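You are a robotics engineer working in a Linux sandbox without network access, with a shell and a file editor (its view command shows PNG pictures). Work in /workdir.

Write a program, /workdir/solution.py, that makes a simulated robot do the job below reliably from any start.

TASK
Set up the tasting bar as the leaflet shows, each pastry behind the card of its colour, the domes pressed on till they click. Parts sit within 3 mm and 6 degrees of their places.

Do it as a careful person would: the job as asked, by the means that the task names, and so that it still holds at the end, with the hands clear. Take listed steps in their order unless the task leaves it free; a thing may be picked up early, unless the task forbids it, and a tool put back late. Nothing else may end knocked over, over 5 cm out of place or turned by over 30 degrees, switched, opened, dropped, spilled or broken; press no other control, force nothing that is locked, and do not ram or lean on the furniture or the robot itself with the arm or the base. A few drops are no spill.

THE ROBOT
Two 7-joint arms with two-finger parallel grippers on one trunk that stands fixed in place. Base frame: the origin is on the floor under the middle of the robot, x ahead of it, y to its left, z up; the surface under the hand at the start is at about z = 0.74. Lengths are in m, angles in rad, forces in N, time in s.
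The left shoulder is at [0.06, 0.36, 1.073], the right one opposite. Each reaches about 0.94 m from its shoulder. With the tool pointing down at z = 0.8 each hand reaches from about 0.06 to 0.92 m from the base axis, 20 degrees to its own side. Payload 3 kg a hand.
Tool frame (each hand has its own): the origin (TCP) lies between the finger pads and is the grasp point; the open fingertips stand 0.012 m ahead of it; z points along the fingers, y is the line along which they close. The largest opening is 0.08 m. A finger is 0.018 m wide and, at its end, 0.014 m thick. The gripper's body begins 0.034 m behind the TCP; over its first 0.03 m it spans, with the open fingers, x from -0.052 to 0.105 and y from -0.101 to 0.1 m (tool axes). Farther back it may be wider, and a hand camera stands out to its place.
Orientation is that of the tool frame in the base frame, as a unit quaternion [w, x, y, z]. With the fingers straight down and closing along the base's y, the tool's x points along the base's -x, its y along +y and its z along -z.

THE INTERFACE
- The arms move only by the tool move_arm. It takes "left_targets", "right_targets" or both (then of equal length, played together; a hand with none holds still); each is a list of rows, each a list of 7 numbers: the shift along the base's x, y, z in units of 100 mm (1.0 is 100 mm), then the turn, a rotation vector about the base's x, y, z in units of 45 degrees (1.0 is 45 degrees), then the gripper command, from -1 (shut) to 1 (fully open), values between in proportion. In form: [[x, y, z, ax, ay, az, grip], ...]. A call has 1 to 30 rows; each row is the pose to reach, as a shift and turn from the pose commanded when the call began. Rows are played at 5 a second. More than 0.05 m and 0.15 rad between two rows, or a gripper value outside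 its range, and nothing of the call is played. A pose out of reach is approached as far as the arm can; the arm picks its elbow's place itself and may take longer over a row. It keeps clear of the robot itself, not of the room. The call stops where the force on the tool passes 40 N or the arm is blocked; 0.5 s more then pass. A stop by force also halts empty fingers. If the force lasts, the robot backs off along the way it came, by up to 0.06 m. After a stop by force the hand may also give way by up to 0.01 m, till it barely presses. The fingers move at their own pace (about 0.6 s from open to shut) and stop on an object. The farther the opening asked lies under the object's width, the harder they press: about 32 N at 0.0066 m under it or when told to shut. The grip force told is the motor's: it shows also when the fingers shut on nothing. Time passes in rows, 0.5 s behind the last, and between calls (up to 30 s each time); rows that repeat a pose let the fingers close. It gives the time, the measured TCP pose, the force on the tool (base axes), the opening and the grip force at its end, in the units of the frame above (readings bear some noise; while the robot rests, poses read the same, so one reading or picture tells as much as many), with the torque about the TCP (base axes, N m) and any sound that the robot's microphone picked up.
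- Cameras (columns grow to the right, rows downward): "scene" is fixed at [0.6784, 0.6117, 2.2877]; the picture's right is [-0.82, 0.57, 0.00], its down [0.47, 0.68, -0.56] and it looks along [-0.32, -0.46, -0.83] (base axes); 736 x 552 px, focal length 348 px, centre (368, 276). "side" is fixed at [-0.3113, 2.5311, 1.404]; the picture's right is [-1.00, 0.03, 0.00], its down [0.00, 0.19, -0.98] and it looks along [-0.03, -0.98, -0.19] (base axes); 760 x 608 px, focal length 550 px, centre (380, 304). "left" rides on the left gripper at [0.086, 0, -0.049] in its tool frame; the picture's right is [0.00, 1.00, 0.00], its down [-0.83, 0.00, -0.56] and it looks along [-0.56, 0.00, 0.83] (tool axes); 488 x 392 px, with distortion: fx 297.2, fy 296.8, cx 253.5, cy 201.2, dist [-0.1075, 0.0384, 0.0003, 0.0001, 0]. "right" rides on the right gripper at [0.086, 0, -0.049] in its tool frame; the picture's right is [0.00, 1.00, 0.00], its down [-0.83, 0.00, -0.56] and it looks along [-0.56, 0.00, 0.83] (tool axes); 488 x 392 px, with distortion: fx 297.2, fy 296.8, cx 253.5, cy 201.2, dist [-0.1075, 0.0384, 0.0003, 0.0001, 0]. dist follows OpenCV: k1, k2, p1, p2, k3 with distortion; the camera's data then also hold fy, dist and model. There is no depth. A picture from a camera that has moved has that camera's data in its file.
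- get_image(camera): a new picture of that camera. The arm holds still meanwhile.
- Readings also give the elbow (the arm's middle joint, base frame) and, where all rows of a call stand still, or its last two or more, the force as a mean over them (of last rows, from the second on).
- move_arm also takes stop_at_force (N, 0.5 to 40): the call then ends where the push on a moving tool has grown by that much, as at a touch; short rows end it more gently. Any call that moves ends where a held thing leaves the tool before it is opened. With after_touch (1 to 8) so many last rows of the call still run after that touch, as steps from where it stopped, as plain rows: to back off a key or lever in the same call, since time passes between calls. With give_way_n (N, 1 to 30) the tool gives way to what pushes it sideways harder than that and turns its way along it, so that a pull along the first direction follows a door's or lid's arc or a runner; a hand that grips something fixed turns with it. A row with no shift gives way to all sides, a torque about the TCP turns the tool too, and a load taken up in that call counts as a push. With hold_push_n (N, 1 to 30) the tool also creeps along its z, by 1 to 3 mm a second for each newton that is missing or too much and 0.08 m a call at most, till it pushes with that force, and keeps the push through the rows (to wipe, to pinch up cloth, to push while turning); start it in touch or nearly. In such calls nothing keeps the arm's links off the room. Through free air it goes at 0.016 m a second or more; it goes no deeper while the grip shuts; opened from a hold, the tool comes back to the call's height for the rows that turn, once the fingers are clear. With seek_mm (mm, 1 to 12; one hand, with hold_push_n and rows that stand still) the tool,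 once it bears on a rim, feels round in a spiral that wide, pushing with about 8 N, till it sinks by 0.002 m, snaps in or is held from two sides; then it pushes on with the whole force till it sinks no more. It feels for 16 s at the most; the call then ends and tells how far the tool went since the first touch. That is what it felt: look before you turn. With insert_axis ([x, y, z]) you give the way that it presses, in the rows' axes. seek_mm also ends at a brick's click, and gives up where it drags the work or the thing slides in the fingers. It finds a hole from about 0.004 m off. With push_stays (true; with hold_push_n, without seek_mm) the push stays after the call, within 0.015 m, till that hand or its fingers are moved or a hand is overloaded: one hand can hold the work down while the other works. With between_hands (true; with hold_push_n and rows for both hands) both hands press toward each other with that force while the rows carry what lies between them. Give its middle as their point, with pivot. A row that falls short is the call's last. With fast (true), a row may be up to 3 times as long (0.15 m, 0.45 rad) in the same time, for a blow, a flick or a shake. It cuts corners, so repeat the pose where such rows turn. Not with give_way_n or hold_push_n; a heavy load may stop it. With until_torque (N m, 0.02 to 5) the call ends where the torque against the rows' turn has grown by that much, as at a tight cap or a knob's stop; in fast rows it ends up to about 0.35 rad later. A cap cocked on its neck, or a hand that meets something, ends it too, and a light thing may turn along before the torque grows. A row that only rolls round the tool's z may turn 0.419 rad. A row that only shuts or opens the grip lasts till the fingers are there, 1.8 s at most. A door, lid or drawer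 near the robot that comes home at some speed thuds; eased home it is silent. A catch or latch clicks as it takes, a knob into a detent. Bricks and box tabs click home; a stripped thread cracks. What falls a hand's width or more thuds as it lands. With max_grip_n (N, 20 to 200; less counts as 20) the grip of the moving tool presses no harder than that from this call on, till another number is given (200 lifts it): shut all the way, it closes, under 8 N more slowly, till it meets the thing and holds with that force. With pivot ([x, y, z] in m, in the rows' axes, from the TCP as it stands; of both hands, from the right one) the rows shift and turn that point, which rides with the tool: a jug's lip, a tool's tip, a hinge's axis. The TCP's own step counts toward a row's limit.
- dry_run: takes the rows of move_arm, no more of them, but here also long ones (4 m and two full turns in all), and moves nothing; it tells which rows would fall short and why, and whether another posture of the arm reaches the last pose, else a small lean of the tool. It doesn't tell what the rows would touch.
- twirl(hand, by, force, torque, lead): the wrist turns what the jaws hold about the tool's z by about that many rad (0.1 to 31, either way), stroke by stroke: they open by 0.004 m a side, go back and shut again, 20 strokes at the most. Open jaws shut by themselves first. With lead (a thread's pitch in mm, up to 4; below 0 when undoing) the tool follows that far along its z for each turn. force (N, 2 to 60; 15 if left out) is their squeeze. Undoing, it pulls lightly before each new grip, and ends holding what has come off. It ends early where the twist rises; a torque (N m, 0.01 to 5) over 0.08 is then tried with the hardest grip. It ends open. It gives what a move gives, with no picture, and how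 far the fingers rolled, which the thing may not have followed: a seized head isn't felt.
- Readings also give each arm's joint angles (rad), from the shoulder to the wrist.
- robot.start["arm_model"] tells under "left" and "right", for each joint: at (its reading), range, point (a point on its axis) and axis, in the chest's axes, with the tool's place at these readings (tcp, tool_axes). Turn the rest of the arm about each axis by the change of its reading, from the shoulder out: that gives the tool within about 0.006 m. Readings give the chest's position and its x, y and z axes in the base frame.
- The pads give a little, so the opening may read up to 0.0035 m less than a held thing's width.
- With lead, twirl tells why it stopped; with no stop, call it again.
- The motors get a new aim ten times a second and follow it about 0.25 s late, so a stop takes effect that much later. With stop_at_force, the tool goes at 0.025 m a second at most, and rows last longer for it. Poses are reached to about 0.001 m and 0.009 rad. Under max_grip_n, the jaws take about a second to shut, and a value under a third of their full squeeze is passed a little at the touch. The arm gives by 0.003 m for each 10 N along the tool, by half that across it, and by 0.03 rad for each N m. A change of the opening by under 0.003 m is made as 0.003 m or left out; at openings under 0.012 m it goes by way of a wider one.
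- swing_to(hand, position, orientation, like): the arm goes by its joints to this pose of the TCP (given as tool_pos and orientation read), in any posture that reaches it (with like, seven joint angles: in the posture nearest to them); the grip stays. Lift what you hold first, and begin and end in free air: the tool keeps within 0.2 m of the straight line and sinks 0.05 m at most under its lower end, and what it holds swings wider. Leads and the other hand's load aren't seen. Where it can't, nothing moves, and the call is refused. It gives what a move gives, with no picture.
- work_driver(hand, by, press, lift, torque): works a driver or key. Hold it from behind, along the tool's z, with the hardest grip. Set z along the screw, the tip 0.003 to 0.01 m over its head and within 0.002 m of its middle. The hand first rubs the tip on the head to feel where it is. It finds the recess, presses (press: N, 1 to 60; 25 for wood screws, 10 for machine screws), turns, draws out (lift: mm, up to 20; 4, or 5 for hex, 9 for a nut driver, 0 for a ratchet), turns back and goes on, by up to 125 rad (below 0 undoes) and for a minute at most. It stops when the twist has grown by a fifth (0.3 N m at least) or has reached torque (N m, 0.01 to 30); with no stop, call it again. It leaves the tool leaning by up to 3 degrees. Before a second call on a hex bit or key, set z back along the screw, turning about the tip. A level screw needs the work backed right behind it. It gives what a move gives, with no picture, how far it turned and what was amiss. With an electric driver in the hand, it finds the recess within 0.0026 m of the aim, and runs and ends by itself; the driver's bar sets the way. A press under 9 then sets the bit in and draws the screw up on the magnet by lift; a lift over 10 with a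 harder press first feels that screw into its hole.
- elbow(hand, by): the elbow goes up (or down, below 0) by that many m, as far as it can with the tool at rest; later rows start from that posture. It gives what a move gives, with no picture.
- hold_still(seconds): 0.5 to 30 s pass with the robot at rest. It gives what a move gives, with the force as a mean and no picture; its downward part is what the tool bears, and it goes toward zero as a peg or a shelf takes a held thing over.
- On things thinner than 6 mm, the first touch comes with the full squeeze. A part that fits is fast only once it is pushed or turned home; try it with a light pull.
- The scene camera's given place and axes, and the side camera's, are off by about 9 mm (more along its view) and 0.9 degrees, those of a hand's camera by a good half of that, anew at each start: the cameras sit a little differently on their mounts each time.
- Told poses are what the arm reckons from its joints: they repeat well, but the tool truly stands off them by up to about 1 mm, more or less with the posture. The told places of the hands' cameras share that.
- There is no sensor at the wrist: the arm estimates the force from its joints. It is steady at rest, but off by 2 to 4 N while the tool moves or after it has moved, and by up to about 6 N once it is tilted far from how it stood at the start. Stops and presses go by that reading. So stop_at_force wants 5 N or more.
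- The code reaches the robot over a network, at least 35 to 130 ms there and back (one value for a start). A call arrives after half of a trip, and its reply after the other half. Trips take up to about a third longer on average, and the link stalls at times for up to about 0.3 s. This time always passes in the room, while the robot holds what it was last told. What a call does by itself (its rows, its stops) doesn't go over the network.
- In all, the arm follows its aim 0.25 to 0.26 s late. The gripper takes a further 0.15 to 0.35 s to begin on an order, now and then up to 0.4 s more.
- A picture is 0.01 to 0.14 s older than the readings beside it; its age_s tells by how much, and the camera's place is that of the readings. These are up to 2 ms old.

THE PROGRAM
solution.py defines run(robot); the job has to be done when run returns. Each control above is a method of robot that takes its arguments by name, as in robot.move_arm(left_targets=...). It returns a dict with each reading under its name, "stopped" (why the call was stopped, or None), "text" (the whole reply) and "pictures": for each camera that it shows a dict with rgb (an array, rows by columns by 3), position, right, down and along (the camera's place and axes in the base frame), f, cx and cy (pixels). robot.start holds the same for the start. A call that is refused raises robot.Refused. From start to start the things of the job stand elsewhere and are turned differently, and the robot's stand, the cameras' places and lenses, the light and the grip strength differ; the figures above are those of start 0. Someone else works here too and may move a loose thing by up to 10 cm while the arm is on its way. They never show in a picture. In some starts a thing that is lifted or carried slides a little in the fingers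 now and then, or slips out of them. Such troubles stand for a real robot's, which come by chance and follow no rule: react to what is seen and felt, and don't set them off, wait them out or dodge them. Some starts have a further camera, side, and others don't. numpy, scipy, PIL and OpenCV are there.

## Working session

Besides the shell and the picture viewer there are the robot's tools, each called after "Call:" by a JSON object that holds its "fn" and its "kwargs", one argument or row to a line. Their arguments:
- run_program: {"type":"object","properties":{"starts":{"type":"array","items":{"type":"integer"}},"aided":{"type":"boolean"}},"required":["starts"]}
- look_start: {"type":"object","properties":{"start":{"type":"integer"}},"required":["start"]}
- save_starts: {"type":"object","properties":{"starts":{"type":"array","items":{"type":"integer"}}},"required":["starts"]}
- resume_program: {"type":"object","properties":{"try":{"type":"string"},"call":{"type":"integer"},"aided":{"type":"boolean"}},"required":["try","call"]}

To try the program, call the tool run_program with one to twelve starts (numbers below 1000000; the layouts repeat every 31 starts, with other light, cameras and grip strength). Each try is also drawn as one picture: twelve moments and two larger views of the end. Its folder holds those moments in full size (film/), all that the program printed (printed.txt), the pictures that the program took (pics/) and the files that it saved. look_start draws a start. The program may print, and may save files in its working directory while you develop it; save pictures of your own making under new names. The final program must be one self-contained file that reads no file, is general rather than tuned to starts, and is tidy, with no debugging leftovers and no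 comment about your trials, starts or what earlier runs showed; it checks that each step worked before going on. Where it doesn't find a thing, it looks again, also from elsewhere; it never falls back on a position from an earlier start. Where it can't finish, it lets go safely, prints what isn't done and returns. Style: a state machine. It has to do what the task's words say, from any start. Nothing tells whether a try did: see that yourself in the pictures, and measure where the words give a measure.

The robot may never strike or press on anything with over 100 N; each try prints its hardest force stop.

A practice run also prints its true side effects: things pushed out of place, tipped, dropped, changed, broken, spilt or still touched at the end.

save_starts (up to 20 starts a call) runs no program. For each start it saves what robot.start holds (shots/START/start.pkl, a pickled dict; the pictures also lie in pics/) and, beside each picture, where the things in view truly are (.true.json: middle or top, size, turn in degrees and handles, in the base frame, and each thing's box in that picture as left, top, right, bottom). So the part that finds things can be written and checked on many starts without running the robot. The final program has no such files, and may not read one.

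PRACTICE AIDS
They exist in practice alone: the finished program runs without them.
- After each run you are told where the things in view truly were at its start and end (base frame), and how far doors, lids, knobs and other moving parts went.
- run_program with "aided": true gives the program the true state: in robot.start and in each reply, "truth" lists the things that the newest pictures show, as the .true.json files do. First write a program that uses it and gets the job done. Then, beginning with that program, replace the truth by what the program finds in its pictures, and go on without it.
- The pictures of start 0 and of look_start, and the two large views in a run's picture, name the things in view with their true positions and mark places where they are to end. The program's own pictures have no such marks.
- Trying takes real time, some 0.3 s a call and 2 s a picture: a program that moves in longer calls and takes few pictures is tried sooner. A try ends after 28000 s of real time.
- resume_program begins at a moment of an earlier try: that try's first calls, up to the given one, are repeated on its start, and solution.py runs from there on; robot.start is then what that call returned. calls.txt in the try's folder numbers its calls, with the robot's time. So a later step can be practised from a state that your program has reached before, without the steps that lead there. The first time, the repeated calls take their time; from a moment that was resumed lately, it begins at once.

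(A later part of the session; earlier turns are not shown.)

```bash
cd /workdir; ls; ls dev dev/src; wc -l dev/src/*; df -h . | tail -1
```

```text
__pycache__
dev
pics
runs
shots
solution.py
start0
tmp
dev:
ba.py
base.py
build.sh
dry.py
ev.py
exp_a.py
exp_b.py
exp_c.py
exp_common.py
exp_d.py
exp_e.py
exp_survey.py
geo.py
held.py
joints.py
logger.py
none.py
past.py
pic.py
press.py
reach.py
runs.py
rv.py
sheet.py
show.py
slid.py
slides.py
src
src_old
src_v2
src_v3
t_cal.py
t_find.py
t_held.py
t_pad.py
t_plan.py
t_shape.py

dev/src:
00_head.py
02_parts.py
05_arm.py
10_view.py
15_edges.py
20_board.py
22_leaflet.py
25_looks.py
30_scene.py
35_reach.py
40_plan.py
50_job.py
  105 dev/src/00_head.py
   33 dev/src/02_parts.py
  159 dev/src/05_arm.py
  124 dev/src/10_view.py
  163 dev/src/15_edges.py
  112 dev/src/20_board.py
   43 dev/src/22_leaflet.py
  302 dev/src/25_looks.py
  248 dev/src/30_scene.py
  123 dev/src/35_reach.py
  133 dev/src/40_plan.py
  432 dev/src/50_job.py
 1977 total
/dev/vda        252G  2.1G   80G   3% /
```

```bash
cd /workdir; cat dev/src/00_head* dev/src/02_parts* dev/src/05_arm*
```

```text
"""Sets up the tasting bar: cups, pastries, domes, cards, toothpick pot, rods and sign, in the leaflet's order.

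The hand cameras are calibrated on the finger pads and the board. Parts are spotted by colour and measured by
fitting their outlines; a planner picks the hand, the grip and a clear path; a state machine does and checks each step.
"""
import copy
import itertools
import math
from collections import Counter, namedtuple
from enum import Enum, auto

import cv2
import numpy as np
from scipy.optimize import least_squares
from scipy.spatial.transform import Rotation

DEG = math.pi / 180
UP = np.array([0.0, 0.0, 1.0])
TOOL_DOWN = np.diag([-1.0, 1.0, -1.0])


# ---------------------------------------------------------------- geometry (metres, radians)

def unit(v):
    v = np.asarray(v, float)
    return v / np.maximum(np.linalg.norm(v, axis=-1, keepdims=True), 1e-12)


def wrap(angle, period=2 * math.pi):
    return (angle + period / 2) % period - period / 2


def turn(rotation_vector):
    return cv2.Rodrigues(np.array(rotation_vector, float))[0]


def corners(x, y, z):
    return np.array(list(itertools.product(x, y, z)), float)


class Frame:
    """A place and three axes. Calling it takes points from its own axes to those it is given in."""

    def __init__(self, origin, axes=np.eye(3)):
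        self.origin, self.axes = np.array(origin, float), axes

    def __call__(self, points):
        return np.asarray(points, float) @ self.axes.T + self.origin

    def __matmul__(self, other):
        return Frame(self(other.origin), self.axes @ other.axes)

    def local(self, points):
        return (np.asarray(points, float) - self.origin) @ self.axes

    def inverse(self):
        return Frame(-self.origin @ self.axes, self.axes.T)

    def moved(self, change):
        """This frame after a shift and a turn (six numbers) in its own axes."""
        return self @ Frame(change[:3], turn(change[3:]))

    @property
    def yaw(self):
        return math.atan2(self.axes[1, 0], self.axes[0, 0])

    @property
    def tilt(self):
        return math.acos(np.clip(self.axes[2, 2], -1, 1))


def upright(place, yaw=0.0):
    return Frame(place, turn(yaw * UP))


def like(frame, other):
    """The frame, or the one turned half round its z, whichever points more like the other."""
    return frame if frame.axes[:, 0] @ other.axes[:, 0] >= 0 else frame.moved((0, 0, 0, 0, 0, math.pi))


def apart(a, b):
    """The distance of two places as seen from above."""
    return math.hypot(a[0] - b[0], a[1] - b[1])


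def pose_at(point, yaw, pitch=0.0, roll=0.0):
    """A tool pose. Yaw counts whole turns; pitch leans the tool about its closing axis, camera side up."""
    return np.array([point[0], point[1], point[2], yaw, pitch, roll], float)


def tool_axes(poses):
    return Rotation.from_euler('ZYX', np.asarray(poses)[..., 3:]).as_matrix() @ TOOL_DOWN


def tool_frame(pose):
    return Frame(pose[:3], tool_axes(pose))


def tool_pose(frame, near_yaw):
    yaw, pitch, roll = Rotation.from_matrix(frame.axes @ TOOL_DOWN).as_euler('ZYX')
    return pose_at(frame.origin, near_yaw + wrap(yaw - near_yaw), pitch, roll)


def raised(poses, by):
    return poses + np.array([0, 0, by, 0, 0, 0])


# ---------------------------------------------------------------- the table and the board

TABLE_Z = 0.74
WORK_X, WORK_Y = (0.22, 1.02), (-0.74, 0.78)

# The board's x runs from left to right as its front shows it, its y from the front to the back.
BOARD_HALF, BOARD_TOP = (0.2, 0.0725), 0.03
WELL_X, WELL_Y = (-0.145, -0.067, 0.011, 0.089), -0.0005
SLOT_Y = -0.0525
POT_WELL_X = 0.165
HOLE_X, HOLE_Y = (-0.1, 0.1), 0.0545
FLAVOURS = ('green', 'yellow', 'purple', 'brown')       # from left to right, as the leaflet shows them


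class Solid:
    """An upright box with rounded corners in its frame; without half widths it is a cylinder."""

    def __init__(self, frame, half, radius, low, high):
        self.frame, self.half, self.radius, self.low, self.high = frame, half, radius, low, high
        angle = np.arange(12) * math.pi / 6
        ring = radius * np.c_[np.cos(angle), np.sin(angle), 0 * angle]
        box = corners({-half[0], half[0]}, {-half[1], half[1]}, (low, high))
        self.hull = frame((box[:, None] + ring).reshape(-1, 3))
        self.bounds = self.hull.min(axis=0), self.hull.max(axis=0)

    def distance(self, points):
        p = self.frame.local(points)
        x, y = np.abs(p[..., 0]) - self.half[0], np.abs(p[..., 1]) - self.half[1]
        side = np.hypot(np.maximum(x, 0), np.maximum(y, 0)) + np.minimum(np.maximum(x, y), 0) - self.radius
        end = np.maximum(self.low - p[..., 2], p[..., 2] - self.high)
        return np.hypot(np.maximum(side, 0), np.maximum(end, 0)) + np.minimum(np.maximum(side, end), 0)


# ---------------------------------------------------------------- the arms

ROWS_A_SECOND, MOST_ROWS = 5, 30
FULL_OPENING = 0.08
PLAIN_POSTURE = [-0.32, -0.4, 0.0, 2.3, 0.0, 1.45, -0.32]


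class Link:
    """The connection to the robot; keeps the newest readings and the sounds heard."""

    def __init__(self, robot):
        self.robot, self.readings, self.sounds = robot, robot.start, []

    def call(self, control, **arguments):
        reply = getattr(self.robot, control)(**arguments)
        if 'left_tool_pos' in reply:
            self.readings = reply
        if reply.get('heard'):
            self.sounds.append(str(reply['heard']))
        return reply


class Arm:
    """One arm with its gripper and its hand camera."""

    def __init__(self, link, name):
        self.link, self.name = link, name
        self.side = 1.0 if name == 'left' else -1.0
        start = link.robot.start
        model = start['arm_model'][name]
        self.shoulder = np.array(start['chest position']) + model['point'][0]
        self.yaw_range = model['range'][6]
        self.yaw, self.asked_opening, self.camera = 0.0, FULL_OPENING, None
        self.park = pose_at((0.42, 0.48 * self.side, 1.12), 0.0, 15 * DEG)

    def read(self, what):
        return np.array(self.link.readings[f'{self.name}_{what}'], float)

    @property
    def tool(self):
        return Frame(self.read('tool_pos'), Rotation.from_quat(np.roll(self.read('orientation'), -1)).as_matrix())

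    @property
    def pose(self):
        return tool_pose(self.tool, self.yaw)

    @property
    def opening(self):
        return float(self.read('grip_width'))

    @property
    def push(self):
        """The upward force on the tool."""
        return float(self.read('ft_force')[2])

    @property
    def squeeze(self):
        return float(self.read('grasp_force'))

    @property
    def twist(self):
        """The roll of the upper arm, which creeps away from zero as the hand goes round the table."""
        return abs(self.read('joint angles')[2])

    def swing_home(self):
        """Goes by the joints to the parking pose, in the arm's plain posture."""
        x, y, z, w = Rotation.from_matrix(tool_axes(self.park)).as_quat()
        try:
            self.link.call('swing_to', hand=self.name, position=self.park[:3].tolist(), orientation=[w, x, y, z], like=PLAIN_POSTURE)
            self.yaw = self.park[3]
        except self.link.robot.Refused as refusal:
            print('The arm could not be parked:', refusal)

    def rows(self, shifts, turns, openings=None):
        openings = np.full(len(shifts), self.asked_opening) if openings is None else np.array(openings)
        grips = np.clip(2 * openings / FULL_OPENING - 1, -1, 1)
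        return {f'{self.name}_targets': np.c_[shifts * 10, turns / (45 * DEG), grips].tolist()}

    def rows_to(self, poses):
        tool = self.tool
        turns = Rotation.from_matrix(tool_axes(poses) @ tool.axes.T).as_rotvec()
        past_half_turn = np.abs(turns[:, 2] - (poses[:, 3] - self.pose[3])) > math.pi
        turns[past_half_turn] -= 2 * math.pi * unit(turns[past_half_turn])
        return self.rows(poses[:, :3] - tool.origin, turns)

    def play(self, poses, **options):
        """Plays these poses, one a row. Returns whether the arm got through them all."""
        calls = max(len(poses) / MOST_ROWS, np.ptp(np.array(poses)[:, 3]) / (130 * DEG))
        for part in np.array_split(np.array(poses), math.ceil(calls)):
            reply = self.link.call('move_arm', **self.rows_to(part), **options)
            self.yaw = min(part[:, 3], key=lambda yaw: abs(wrap(yaw - self.pose[3])))
            if reply['stopped'] or 'out of reach' in reply['text']:
                return False
        return True

    def move(self, *waypoints, speed=0.18):
        """Goes through the waypoints in straight lines and comes to rest. Returns whether it got there."""
        poses = spaced([self.pose, *waypoints], speed / ROWS_A_SECOND, 0.125)
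        return self.play(poses + [poses[-1]])

    def rise(self, by, speed=0.1):
        return self.move(raised(self.pose, by), speed=speed)

    def lower(self, goal, force, step=0.004):
        """Goes down to the goal until it is there or touches something; returns the height left.

        The force is estimated and may jump in free air, so a touch counts when it repeats at the same height.
        """
        last_stop = math.inf
        while True:
            height = self.pose[2] - goal[2]
            heights = np.linspace(height, 0, max(1, math.ceil(height / step)) + 1)[1:]
            arrived = self.play([raised(goal, z) for z in heights], stop_at_force=force)
            height = self.pose[2] - goal[2]
            if arrived or height < 0.0012 or height > last_stop - 0.001:
                return height
            last_stop, goal = height, raised(self.pose, -height)

    def nudge(self, shift, **options):
        """Shifts the commanded pose, also while the tool presses on something."""
        shifts = np.outer([0.5, 1, 1], shift)
        return self.link.call('move_arm', **self.rows(shifts, 0 * shifts), **options)

    def set_opening(self, opening, **options):
        self.asked_opening = opening
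        self.nudge(np.zeros(3), **options)

    def cradle(self, openings, sink):
        """Takes the fingers through these openings, one a row, while the tool sinks a little."""
        shifts = np.outer(np.minimum(np.arange(1, len(openings) + 1) / 2, 1), -sink * UP)
        self.asked_opening = openings[-1]
        self.link.call('move_arm', **self.rows(shifts, 0 * shifts, openings))

    def can_follow(self, waypoints):
        """Asks the robot whether the arm can go through these waypoints from where it is."""
        poses = [a + (b - a) * t for a, b in itertools.pairwise([self.pose, *waypoints])
                 for t in np.linspace(0, 1, math.ceil(abs(b[3] - a[3]) / (45 * DEG) + 1e-9) + 1)[1:]]
        try:
            return 'fall short' not in self.link.call('dry_run', **self.rows_to(np.array(poses)))['text']
        except self.link.robot.Refused:
            return False

    def look(self):
        picture = self.link.call('get_image', camera=self.name)['pictures'][self.name]
        self.camera = self.camera or Camera(picture, self.tool)
        return View(picture, self.camera, self.opening)


def spaced(waypoints, shift_step, turn_step):
    """Poses along the waypoints, at most one step apart, with a soft start and stop on each leg."""
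    poses = []
    for a, b in itertools.pairwise(waypoints):
        steps = max(np.linalg.norm(b[:3] - a[:3]) / shift_step, np.linalg.norm(b[3:] - a[3:]) / turn_step)
        weights = np.ones(1) if steps < 0.5 else np.r_[0.5, np.ones(math.ceil(steps - 1 + 1e-9)), 0.5]
        if steps > 0.01 or not poses:
            poses += [a + (b - a) * t for t in np.cumsum(weights) / weights.sum()]
    return poses
```

```bash
cd /workdir; cat dev/src/10_view* dev/src/15_edges* dev/src/20_board*
```

```text
# ---------------------------------------------------------------- pictures

class Camera:
    """What is known about a hand camera: its told seat in the tool, the correction to it, its colour cast."""

    def __init__(self, picture, tool):
        self.seat = tool.inverse() @ told_frame(picture)
        self.correction = np.zeros(6)
        self.table_tint = None


def told_frame(picture):
    u, _, vt = np.linalg.svd(np.array([picture['right'], picture['down'], picture['along']], float).T)
    return Frame(picture['position'], u @ vt)


class View:
    """One picture of a hand camera, with its colours scaled so that the table top is (1, 1, 1)."""

    def __init__(self, picture, camera, opening):
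        self.camera, self.opening = camera, opening
        self.told = told_frame(picture)
        self.tool = self.told @ camera.seat.inverse()
        self.focal = np.array([picture['f'], picture.get('fy', picture['f'])])
        self.centre = np.array([picture['cx'], picture['cy']])
        self.dist = np.array(picture.get('dist', np.zeros(5)), float)
        self.clear = np.ones(picture['rgb'].shape[:2], np.uint8)
        self.update()
        rgb = cv2.GaussianBlur(picture['rgb'].astype(np.float32), (0, 0), 0.6) + 4.0
        self.colour = rgb / self.table_colour(rgb)
        log = np.log(cv2.GaussianBlur(self.colour, (0, 0), 0.7))
        self.light, self.red, self.yellow = log.mean(axis=2), log[..., 0] - log[..., 1], log[..., 1] - log[..., 2]

    def correct(self, correction):
        self.frame = self.told.moved(correction)
        self.place = self.frame.origin

    def update(self):
        """Applies the camera's correction and leaves out the fingers."""
        self.correct(self.camera.correction)
        self.clear[:] = 1
        for side in (1, -1):
            for piece in finger_pieces(side, self.opening):
                self.hide(self.tool(piece))

    def table_colour(self, rgb):
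        x, y = np.meshgrid(np.arange(*WORK_X, 0.005), np.arange(*WORK_Y, 0.005))
        pixels = self.project(np.stack([x, y, 0 * x + TABLE_Z], -1))
        seen = np.log(sample(rgb, np.vstack([pixels[self.sees(pixels)], self.centre])))
        tints = -np.diff(seen, axis=1)
        tint = np.median(tints, axis=0) if self.camera.table_tint is None else self.camera.table_tint
        level = np.median(seen[:, 1])
        for radius in ((0.15, 0.08, 0.05) if self.camera.table_tint is None else (0.04,)):
            near = np.linalg.norm(tints - tint, axis=1) < radius
            if near.sum() > 0.1 * len(near):
                tint, level = np.median(tints[near], axis=0), np.median(seen[near, 1])
        if self.camera.table_tint is None:
            self.camera.table_tint = tint
        return np.exp(level + np.array([tint[0], 0, -tint[1]])).astype(np.float32)

    def hide(self, points, margin=3):
        """Leaves out what lies behind the convex body with these corner points."""
        hull = cv2.convexHull(np.clip(self.project(points), -2000, 2000).round().astype(np.int32))
        cv2.fillConvexPoly(self.clear, hull, 0)
        cv2.polylines(self.clear, [hull], True, 0, 2 * margin + 1)

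    def without(self, solids):
        """A copy that also leaves out these solids."""
        view = copy.copy(self)
        view.clear = self.clear.copy()
        for solid in solids:
            points = solid.hull[self.frame.local(solid.hull)[:, 2] > 0.005]
            if len(points) > 2:
                view.hide(points, 1)
        return view

    def project(self, points):
        """Pixels of points; those behind the camera or far off its axis land outside the picture."""
        q = self.frame.local(points)
        depth = np.maximum(q[..., 2], 1e-4)
        x, y = np.clip(q[..., 0] / depth, -9, 9), np.clip(q[..., 1] / depth, -9, 9)
        r2 = np.minimum(x * x + y * y, 2.5)
        k1, k2, p1, p2, k3 = self.dist
        gain = 1 + r2 * (k1 + r2 * (k2 + r2 * k3))
        xy = np.stack([x * gain + 2 * p1 * x * y + p2 * (r2 + 2 * x * x),
                       y * gain + p1 * (r2 + 2 * y * y) + 2 * p2 * x * y], -1)
        return xy * self.focal + self.centre

    def rays(self, pixels):
        k = np.array([[self.focal[0], 0, self.centre[0]], [0, self.focal[1], self.centre[1]], [0, 0, 1]])
        n = cv2.undistortPointsIter(np.asarray(pixels, float).reshape(-1, 1, 2), k, self.dist, None, None,
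                                    (cv2.TERM_CRITERIA_COUNT, 15, 0)).reshape(-1, 2)
        return unit(np.c_[n, np.ones(len(n))] @ self.frame.axes.T)

    def on_level(self, pixels, z):
        d = self.rays(pixels)
        return self.place + d * ((z - self.place[2]) / np.minimum(d[:, 2], -1e-3))[:, None]

    def inside(self, pixels, margin=2.0):
        rows, columns = self.clear.shape
        return np.all((pixels > margin) & (pixels < np.array([columns, rows]) - 1 - margin), axis=-1)

    def sees(self, pixels, margin=2.0):
        """Which pixels lie in the picture and clear of the fingers and of what they hold."""
        return self.inside(pixels, margin) & (sample(self.clear, pixels) > 0)


def sample(image, pixels):
    """The image's values at any array of pixels."""
    flat = np.asarray(pixels, np.float32).reshape(-1, 2)
    padded = np.pad(flat, ((0, 256 - len(flat) % 256), (0, 0))).reshape(-1, 256, 2)
    out = cv2.remap(image, padded, None, cv2.INTER_LINEAR, borderMode=cv2.BORDER_REPLICATE)
    return out.reshape((-1,) + image.shape[2:])[:len(flat)].reshape(pixels.shape[:-1] + image.shape[2:])


def finger_pieces(side, opening):
    """A finger as two convex pieces, in the tool frame."""
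    inner = opening / 2
    tip = corners((-0.009, 0.0095), (inner, inner + 0.0145), (-0.007, 0.0095))
    shank = np.vstack([corners((-0.009, 0.0105), (inner + 0.007, inner + 0.016), (-0.007,)),
                       corners((-0.011, 0.011), (inner + 0.010, inner + 0.028), (-0.030,))])
    return [piece * [1, side, 1] for piece in (tip, shank)]


# ---------------------------------------------------------------- fitting outlines to pictures
# An outline is an array with a row per edge point: place, outward normal, tangent, and the mix of
# (red, green, blue) that rises outward across the edge.

LIGHTER = np.array([1, 1, 1]) / 3


def edge_line(a, b, normal, count, mix):
    a, b = np.array(a, float), np.array(b, float)
    places = a + (b - a) * np.linspace(0, 1, count)[:, None]
    return np.hstack([places, np.tile(np.r_[normal, unit(b - a), mix], (count, 1))])


def edge_ring(centre, radius, count, mix):
    angle = np.arange(count) * 2 * math.pi / count
    out = np.c_[np.cos(angle), np.sin(angle), 0 * angle]
    return np.hstack([np.array(centre) + radius * out, out, np.cross(UP, out), np.tile(mix, (count, 1))])


def revolved(profile, count=32):
    """The corner points of a round body, from (radius, height) pairs."""
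    return np.vstack([edge_ring((0, 0, z), radius, count, LIGHTER)[:, :3] for radius, z in profile])


def silhouette(points, eye, count, mix):
    """The outline of the convex body with these corner points, as seen from the eye."""
    look = unit(points.mean(axis=0) - eye)
    right = unit(np.cross(look, (0.3, 0.1, 1.0)))
    flat = (points - eye) @ np.c_[right, np.cross(look, right)] / ((points - eye) @ look)[:, None]
    order = cv2.convexHull((flat * 1000).astype(np.float32), returnPoints=False).ravel()
    order = np.r_[order, order[0]]
    run = np.r_[0, np.cumsum(np.linalg.norm(np.diff(flat[order], axis=0), axis=1))]
    at = np.interp((np.arange(count) + 0.5) / count * run[-1], run, np.arange(len(run)))
    a, b = points[order[at.astype(int)]], points[order[at.astype(int) + 1]]
    places = a + (b - a) * (at % 1)[:, None]
    normals = unit(np.cross(b - a, places - eye))
    normals *= np.sign(np.sum(normals * (places - points.mean(axis=0)), axis=1))[:, None]
    return np.hstack([places, normals, unit(np.cross(places - eye, normals)), np.tile(mix, (count, 1))])


def facing(outline, eye):
    """How far each edge's normal points toward the eye, from -1 to 1."""
    return np.sum(unit(eye - outline[:, :3]) * outline[:, 3:6], axis=1)


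class Match:
    """The edges of a picture that lie within `reach` pixels of an outline."""

    def __init__(self, view, outline, frame, reach, colour=None):
        pixels = view.project(frame(outline[:, :3]))
        along = unit(view.project(frame(outline[:, :3] + outline[:, 6:9] * 1e-4)) - pixels)
        across = np.c_[-along[:, 1], along[:, 0]]
        outward = view.project(frame(outline[:, :3] + outline[:, 3:6] * 1e-4)) - pixels
        across *= np.where(np.sum(outward * across, axis=1) < 0, -1, 1)[:, None]
        offsets = np.arange(-reach - 1, reach + 1.01, 0.5)
        scan = pixels[:, None] + offsets[:, None] * across[:, None]
        image = view.colour if colour is None else colour
        profile = sum(sample(image, scan + k * along[:, None]) for k in (-1, 0, 1)) / 3
        level = np.sum(profile * outline[:, None, 9:], axis=2) / (0.15 + profile.mean(axis=(1, 2)))[:, None]
        slope = level[:, 2:] - level[:, :-2]
        peak, row = 1 + np.argmax(slope[:, 1:-1], axis=1), np.arange(len(outline))
        before, top, after = slope[row, peak - 1], slope[row, peak], slope[row, peak + 1]
        fine = np.clip(0.5 * (before - after) / np.minimum(before - 2 * top + after, -1e-9), -1, 1)
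        found = pixels + (offsets[peak + 1] + 0.5 * fine)[:, None] * across
        visible = view.sees if colour is None else view.inside
        seen = visible(pixels) & visible(found)
        good = seen & (top > 0.03) & (top >= before) & (top >= after)
        self.view, self.seen = view, int(seen.sum())
        self.points, self.found, self.across = outline[good, :3], found[good], across[good]

    def misses(self, frame):
        return np.sum((self.view.project(frame(self.points)) - self.found) * self.across, axis=1)


def solve(misses, start, slack, reach):
    """Robust least squares over the unknowns that have some slack; the slack also ties them to zero."""
    free, scale = np.flatnonzero(slack), max(0.6, reach / 4)

    def filled(x):
        full = np.zeros(len(slack))
        full[free] = x * slack[free]
        return full

    def residuals(x):
        e = misses(filled(x))
        return np.r_[np.sign(e) * scale * np.sqrt(np.log1p((e / scale) ** 2)), x]

    return filled(least_squares(residuals, start[free] / slack[free], ftol=1e-4, x_scale=1.0, max_nfev=25).x)


Fit = namedtuple('Fit', 'frame share count')


def fit_body(views, shape, frame, slack, reaches=(8, 4, 2), about=None, start=np.zeros(6)):
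    """Fits a body's outline to the views; the slack is given in the axes `about` (by default its own).

    Returns its frame, the share of its visible outline that fits, and the count of these edge points.
    """
    about = about or frame
    held, change, slack = about.inverse() @ frame, np.array(start, float), np.array(slack, float)
    for reach in reaches:
        frame = about.moved(change) @ held
        matches = [Match(view, shape(frame.local(view.place)), frame, reach) for view in views]

        def misses(trial):
            trial_frame = about.moved(trial) @ held
            return np.concatenate([match.misses(trial_frame) for match in matches])

        change = solve(misses, change, slack, reach)
    count = int(np.sum(np.abs(misses(change)) < 1.2))
    return Fit(about.moved(change) @ held, count / max(1, sum(match.seen for match in matches)), count)


# ---------------------------------------------------------------- spotting things by their colour
# A patch is a rounded rectangle at some height that a colour test fills, with a rim round it that it leaves empty.

Patch = namedtuple('Patch', 'test height half radius rim')


def level_map(views, test, grid, z):
    """On the level z: 1 where the views pass the test, -1 where they fail it, 0 where none sees the place."""
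    points = np.dstack([*grid, np.full(grid[0].shape, z)])
    total, weights = np.zeros(grid[0].shape), np.zeros(grid[0].shape)
    for view in views:
        distance2 = np.sum((points - view.place) ** 2, axis=2)
        near = distance2 < 0.7 ** 2
        pixels = view.project(points[near])
        weight = view.sees(pixels) / distance2[near] ** 2
        total[near] += weight * (2 * sample(test(view).astype(np.float32), pixels) - 1)
        weights[near] += weight
    return (total / np.maximum(weights, 1e-9)).astype(np.float32)


def spot(views, patches, level, window, step, yaw_step, least, most):
    """Scores and coarse frames of up to `most` bodies that stand on the level, best first; window is (centre, half width)."""
    spans = [WORK_X, WORK_Y] if window is None else [(c - window[1], c + window[1]) for c in window[0][:2]]
    grid = np.meshgrid(*[np.arange(*span, step) for span in spans], indexing='ij')
    maps = [level_map(views, patch.test, grid, level + patch.height) for patch in patches]
    yaws = np.arange(0, math.pi, yaw_step) if yaw_step else [0.0]
    best, best_yaw = np.full(grid[0].shape, -1.0), np.zeros(grid[0].shape)
    for yaw in yaws:
        scores = []
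        for patch, evidence in zip(patches, maps):
            n = int((math.hypot(*patch.half) + patch.radius + patch.rim) / step) + 1
            gx, gy = np.meshgrid(*[np.arange(-n, n + 1) * step] * 2, indexing='ij')
            c, s = math.cos(yaw), math.sin(yaw)
            beyond = np.hypot(np.maximum(np.abs(c * gx + s * gy) - patch.half[0], 0),
                              np.maximum(np.abs(c * gy - s * gx) - patch.half[1], 0)) - patch.radius
            core, rim = beyond <= 0, (beyond > 0) & (beyond < patch.rim)
            kernel = (core / core.sum() - rim / rim.sum()) / 2
            scores.append(cv2.filter2D(evidence, -1, kernel, borderType=cv2.BORDER_CONSTANT))
        score = (np.min(scores, axis=0) * 3 + np.mean(scores, axis=0)) / 4
        best_yaw[score > best] = yaw
        best = np.maximum(best, score)
    found = []
    spacing = max(0.03, max(patch.half[0] for patch in patches))
    while len(found) < most and best.max() > least:
        at = np.unravel_index(np.argmax(best), best.shape)
        found.append((best[at], upright((grid[0][at], grid[1][at], level), best_yaw[at])))
        best[np.hypot(grid[0] - grid[0][at], grid[1] - grid[1][at]) < spacing] = -1
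    return found


# ---------------------------------------------------------------- the board and the cameras' calibration

OFF_BOARD = np.array([-1.0, 0.0, 1.0])
PAD_FRONT, PAD_THICK, PAD_TIP, PAD_ROOT = 0.009, 0.009, 0.0088, -0.0062


def board_rim(eye):
    """The top edges of the board that stand against the table."""
    (x, y), z = BOARD_HALF, BOARD_TOP
    rim = np.vstack([edge_line((-x + 0.005, s * y, z), (x - 0.005, s * y, z), (0, s, 0), 50, OFF_BOARD) for s in (1, -1)]
                    + [edge_line((s * x, -y + 0.005, z), (s * x, y - 0.005, z), (s, 0, 0), 30, OFF_BOARD) for s in (1, -1)])
    return rim[facing(rim, eye) < -0.01]


def board_band(eye):
    """The edges of the patterned band on the board's front."""
    x, y, low, high = 0.1957, -BOARD_HALF[1], 0.0078, 0.0241
    band = np.vstack([edge_line((-x, y, z), (x, y, z), (0, 0, s), 50, -OFF_BOARD) for s, z in ((1, high), (-1, low))]
                     + [edge_line((s * x, y, low + 0.002), (s * x, y, high - 0.002), (s, 0, 0), 6, -OFF_BOARD) for s in (1, -1)])
    return band[unit(eye - band[:, :3])[:, 1] < -0.25]


def board_outline(eye):
    z = BOARD_TOP - 0.0008
    cuts = [edge_ring((POT_WELL_X, WELL_Y, z), 0.0178, 24, LIGHTER)]
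    cuts += [edge_ring((x, HOLE_Y, z), 0.005, 12, LIGHTER) for x in HOLE_X]
    for x in WELL_X:
        cuts.append(edge_ring((x, WELL_Y, z), 0.027, 24, LIGHTER))
        for s in (1, -1):
            y = SLOT_Y + s * 0.002
            cuts.append(edge_line((x - 0.022, y, z), (x + 0.022, y, z), (0, s, 0), 8, LIGHTER))
            cuts.append(edge_line((x + s * 0.0255, SLOT_Y - 0.0005, z), (x + s * 0.0255, SLOT_Y + 0.0005, z),
                                  (s, 0, 0), 3, LIGHTER))
    cuts = np.vstack(cuts)
    return np.vstack([board_rim(eye), board_band(eye), cuts[np.abs(facing(cuts, eye)) < unit(eye - cuts[:, :3])[:, 2]]])


def pad_outline(opening):
    """The edges of the two black finger pads, in the tool frame."""
    lines = []
    for s in (1, -1):
        inner, outer = s * opening / 2, s * (opening / 2 + PAD_THICK)
        lines += [
            edge_line((PAD_FRONT, outer, PAD_ROOT + 0.002), (PAD_FRONT, outer, PAD_TIP - 0.002), (0, s, 0), 12, LIGHTER),
            edge_line((PAD_FRONT, inner + s * 0.001, PAD_TIP), (PAD_FRONT, outer - s * 0.002, PAD_TIP), (0, 0, 1), 10, LIGHTER),
            edge_line((-PAD_FRONT, inner + s * 0.001, PAD_ROOT), (-PAD_FRONT, inner + s * 0.005, PAD_ROOT), (0, 0, -1), 8, LIGHTER),
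            edge_line((-PAD_FRONT, inner, PAD_ROOT + 0.001), (-PAD_FRONT, inner, PAD_ROOT + 0.004), (0, -s, 0), 6, LIGHTER)]
    return np.vstack(lines)


def find_pads(views):
    """The shift of the camera that puts the pads where a coarse search finds them in the views' mean."""
    view = views[0]
    light = cv2.GaussianBlur(np.log(np.mean([v.colour.mean(axis=2) for v in views], axis=0)), (0, 0), 1.5)
    outline = pad_outline(view.opening)
    step = np.arange(-0.018, 0.0181, 0.0015)
    shifts = corners(step, step, 1.5 * step)
    view.correct(np.zeros(6))
    sides = [view.tool(outline[:, :3] + s * 0.0018 * outline[:, 3:6]) for s in (1, -1)]
    outer, inner = [sample(light, view.project(p - (shifts @ view.told.axes.T)[:, None])) for p in sides]
    return shifts[np.argmax(np.clip(outer - inner, -0.5, 0.8).mean(axis=1))]


def is_board(view):
    return (view.red > 0.16) & (view.yellow > 0.03) & (view.red + view.yellow > 0.3)


def spot_board(views):
    """A coarse frame of the board, its front told from its back by the dark slots; None if it isn't seen."""
    found = spot(views, [Patch(is_board, BOARD_TOP, BOARD_HALF, 0, 0.02)], TABLE_Z, None, 0.004, 2 * DEG, 0.3, 1)
    if not found:
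        return None
    board = fit_body(views, board_rim, found[0][1], (0.02, 0.02, 0, 0, 0, 0.1), (10, 5)).frame
    slots = corners(np.add.outer(WELL_X, np.linspace(-0.02, 0.02, 9)).ravel(), [SLOT_Y], [BOARD_TOP])
    across = np.linspace(-0.008, 0.008, 17)[:, None, None] * np.array([0, 1, 0])

    def slot_depth(trial):
        depth = 0.0
        for view in views:
            pixels = view.project(trial(slots + across))
            light = sample(view.light, pixels)
            depth += np.sum((np.median(light, axis=0) - light.min(axis=0))[view.sees(pixels).all(axis=0)])
        return depth

    return max((upright(board.origin, board.yaw + half_turn) for half_turn in (0, math.pi)), key=slot_depth)


def calibrate(views, coarse):
    """Corrects one camera's seat from its finger pads and the board. Returns the fit of the board."""
    camera, first = views[0].camera, views[0]
    mean = np.mean([view.colour for view in views], axis=0)
    unknowns = np.r_[camera.correction, np.zeros(6)]
    slack = np.array([0.02, 0.02, 0.02, 0.03, 0.03, 0.03, 0.05, 0.05, 0.02, 0, 0, 0.1])
    for reach in (10, 5, 3, 2):
        board, shape = coarse.moved(unknowns[6:]), board_rim if reach > 3 else board_outline
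        pads = Match(first, pad_outline(first.opening), first.tool, max(3, reach * 0.6), mean)
        matches = [Match(view, shape(board.local(view.place)), board, reach) for view in views]

        def misses(trial):
            for view in views:
                view.correct(trial[:6])
            trial_board = coarse.moved(trial[6:])
            return np.concatenate([match.misses(trial_board) for match in matches] + [pads.misses(first.tool)] * 3)

        unknowns = solve(misses, unknowns, slack, reach)
        count = int(np.sum(np.abs(misses(unknowns)) < 1.0))
        camera.correction = unknowns[:6]
        for view in views:
            view.update()
    return Fit(coarse.moved(unknowns[6:]), count / (sum(match.seen for match in matches) + 3 * pads.seen), count)
```

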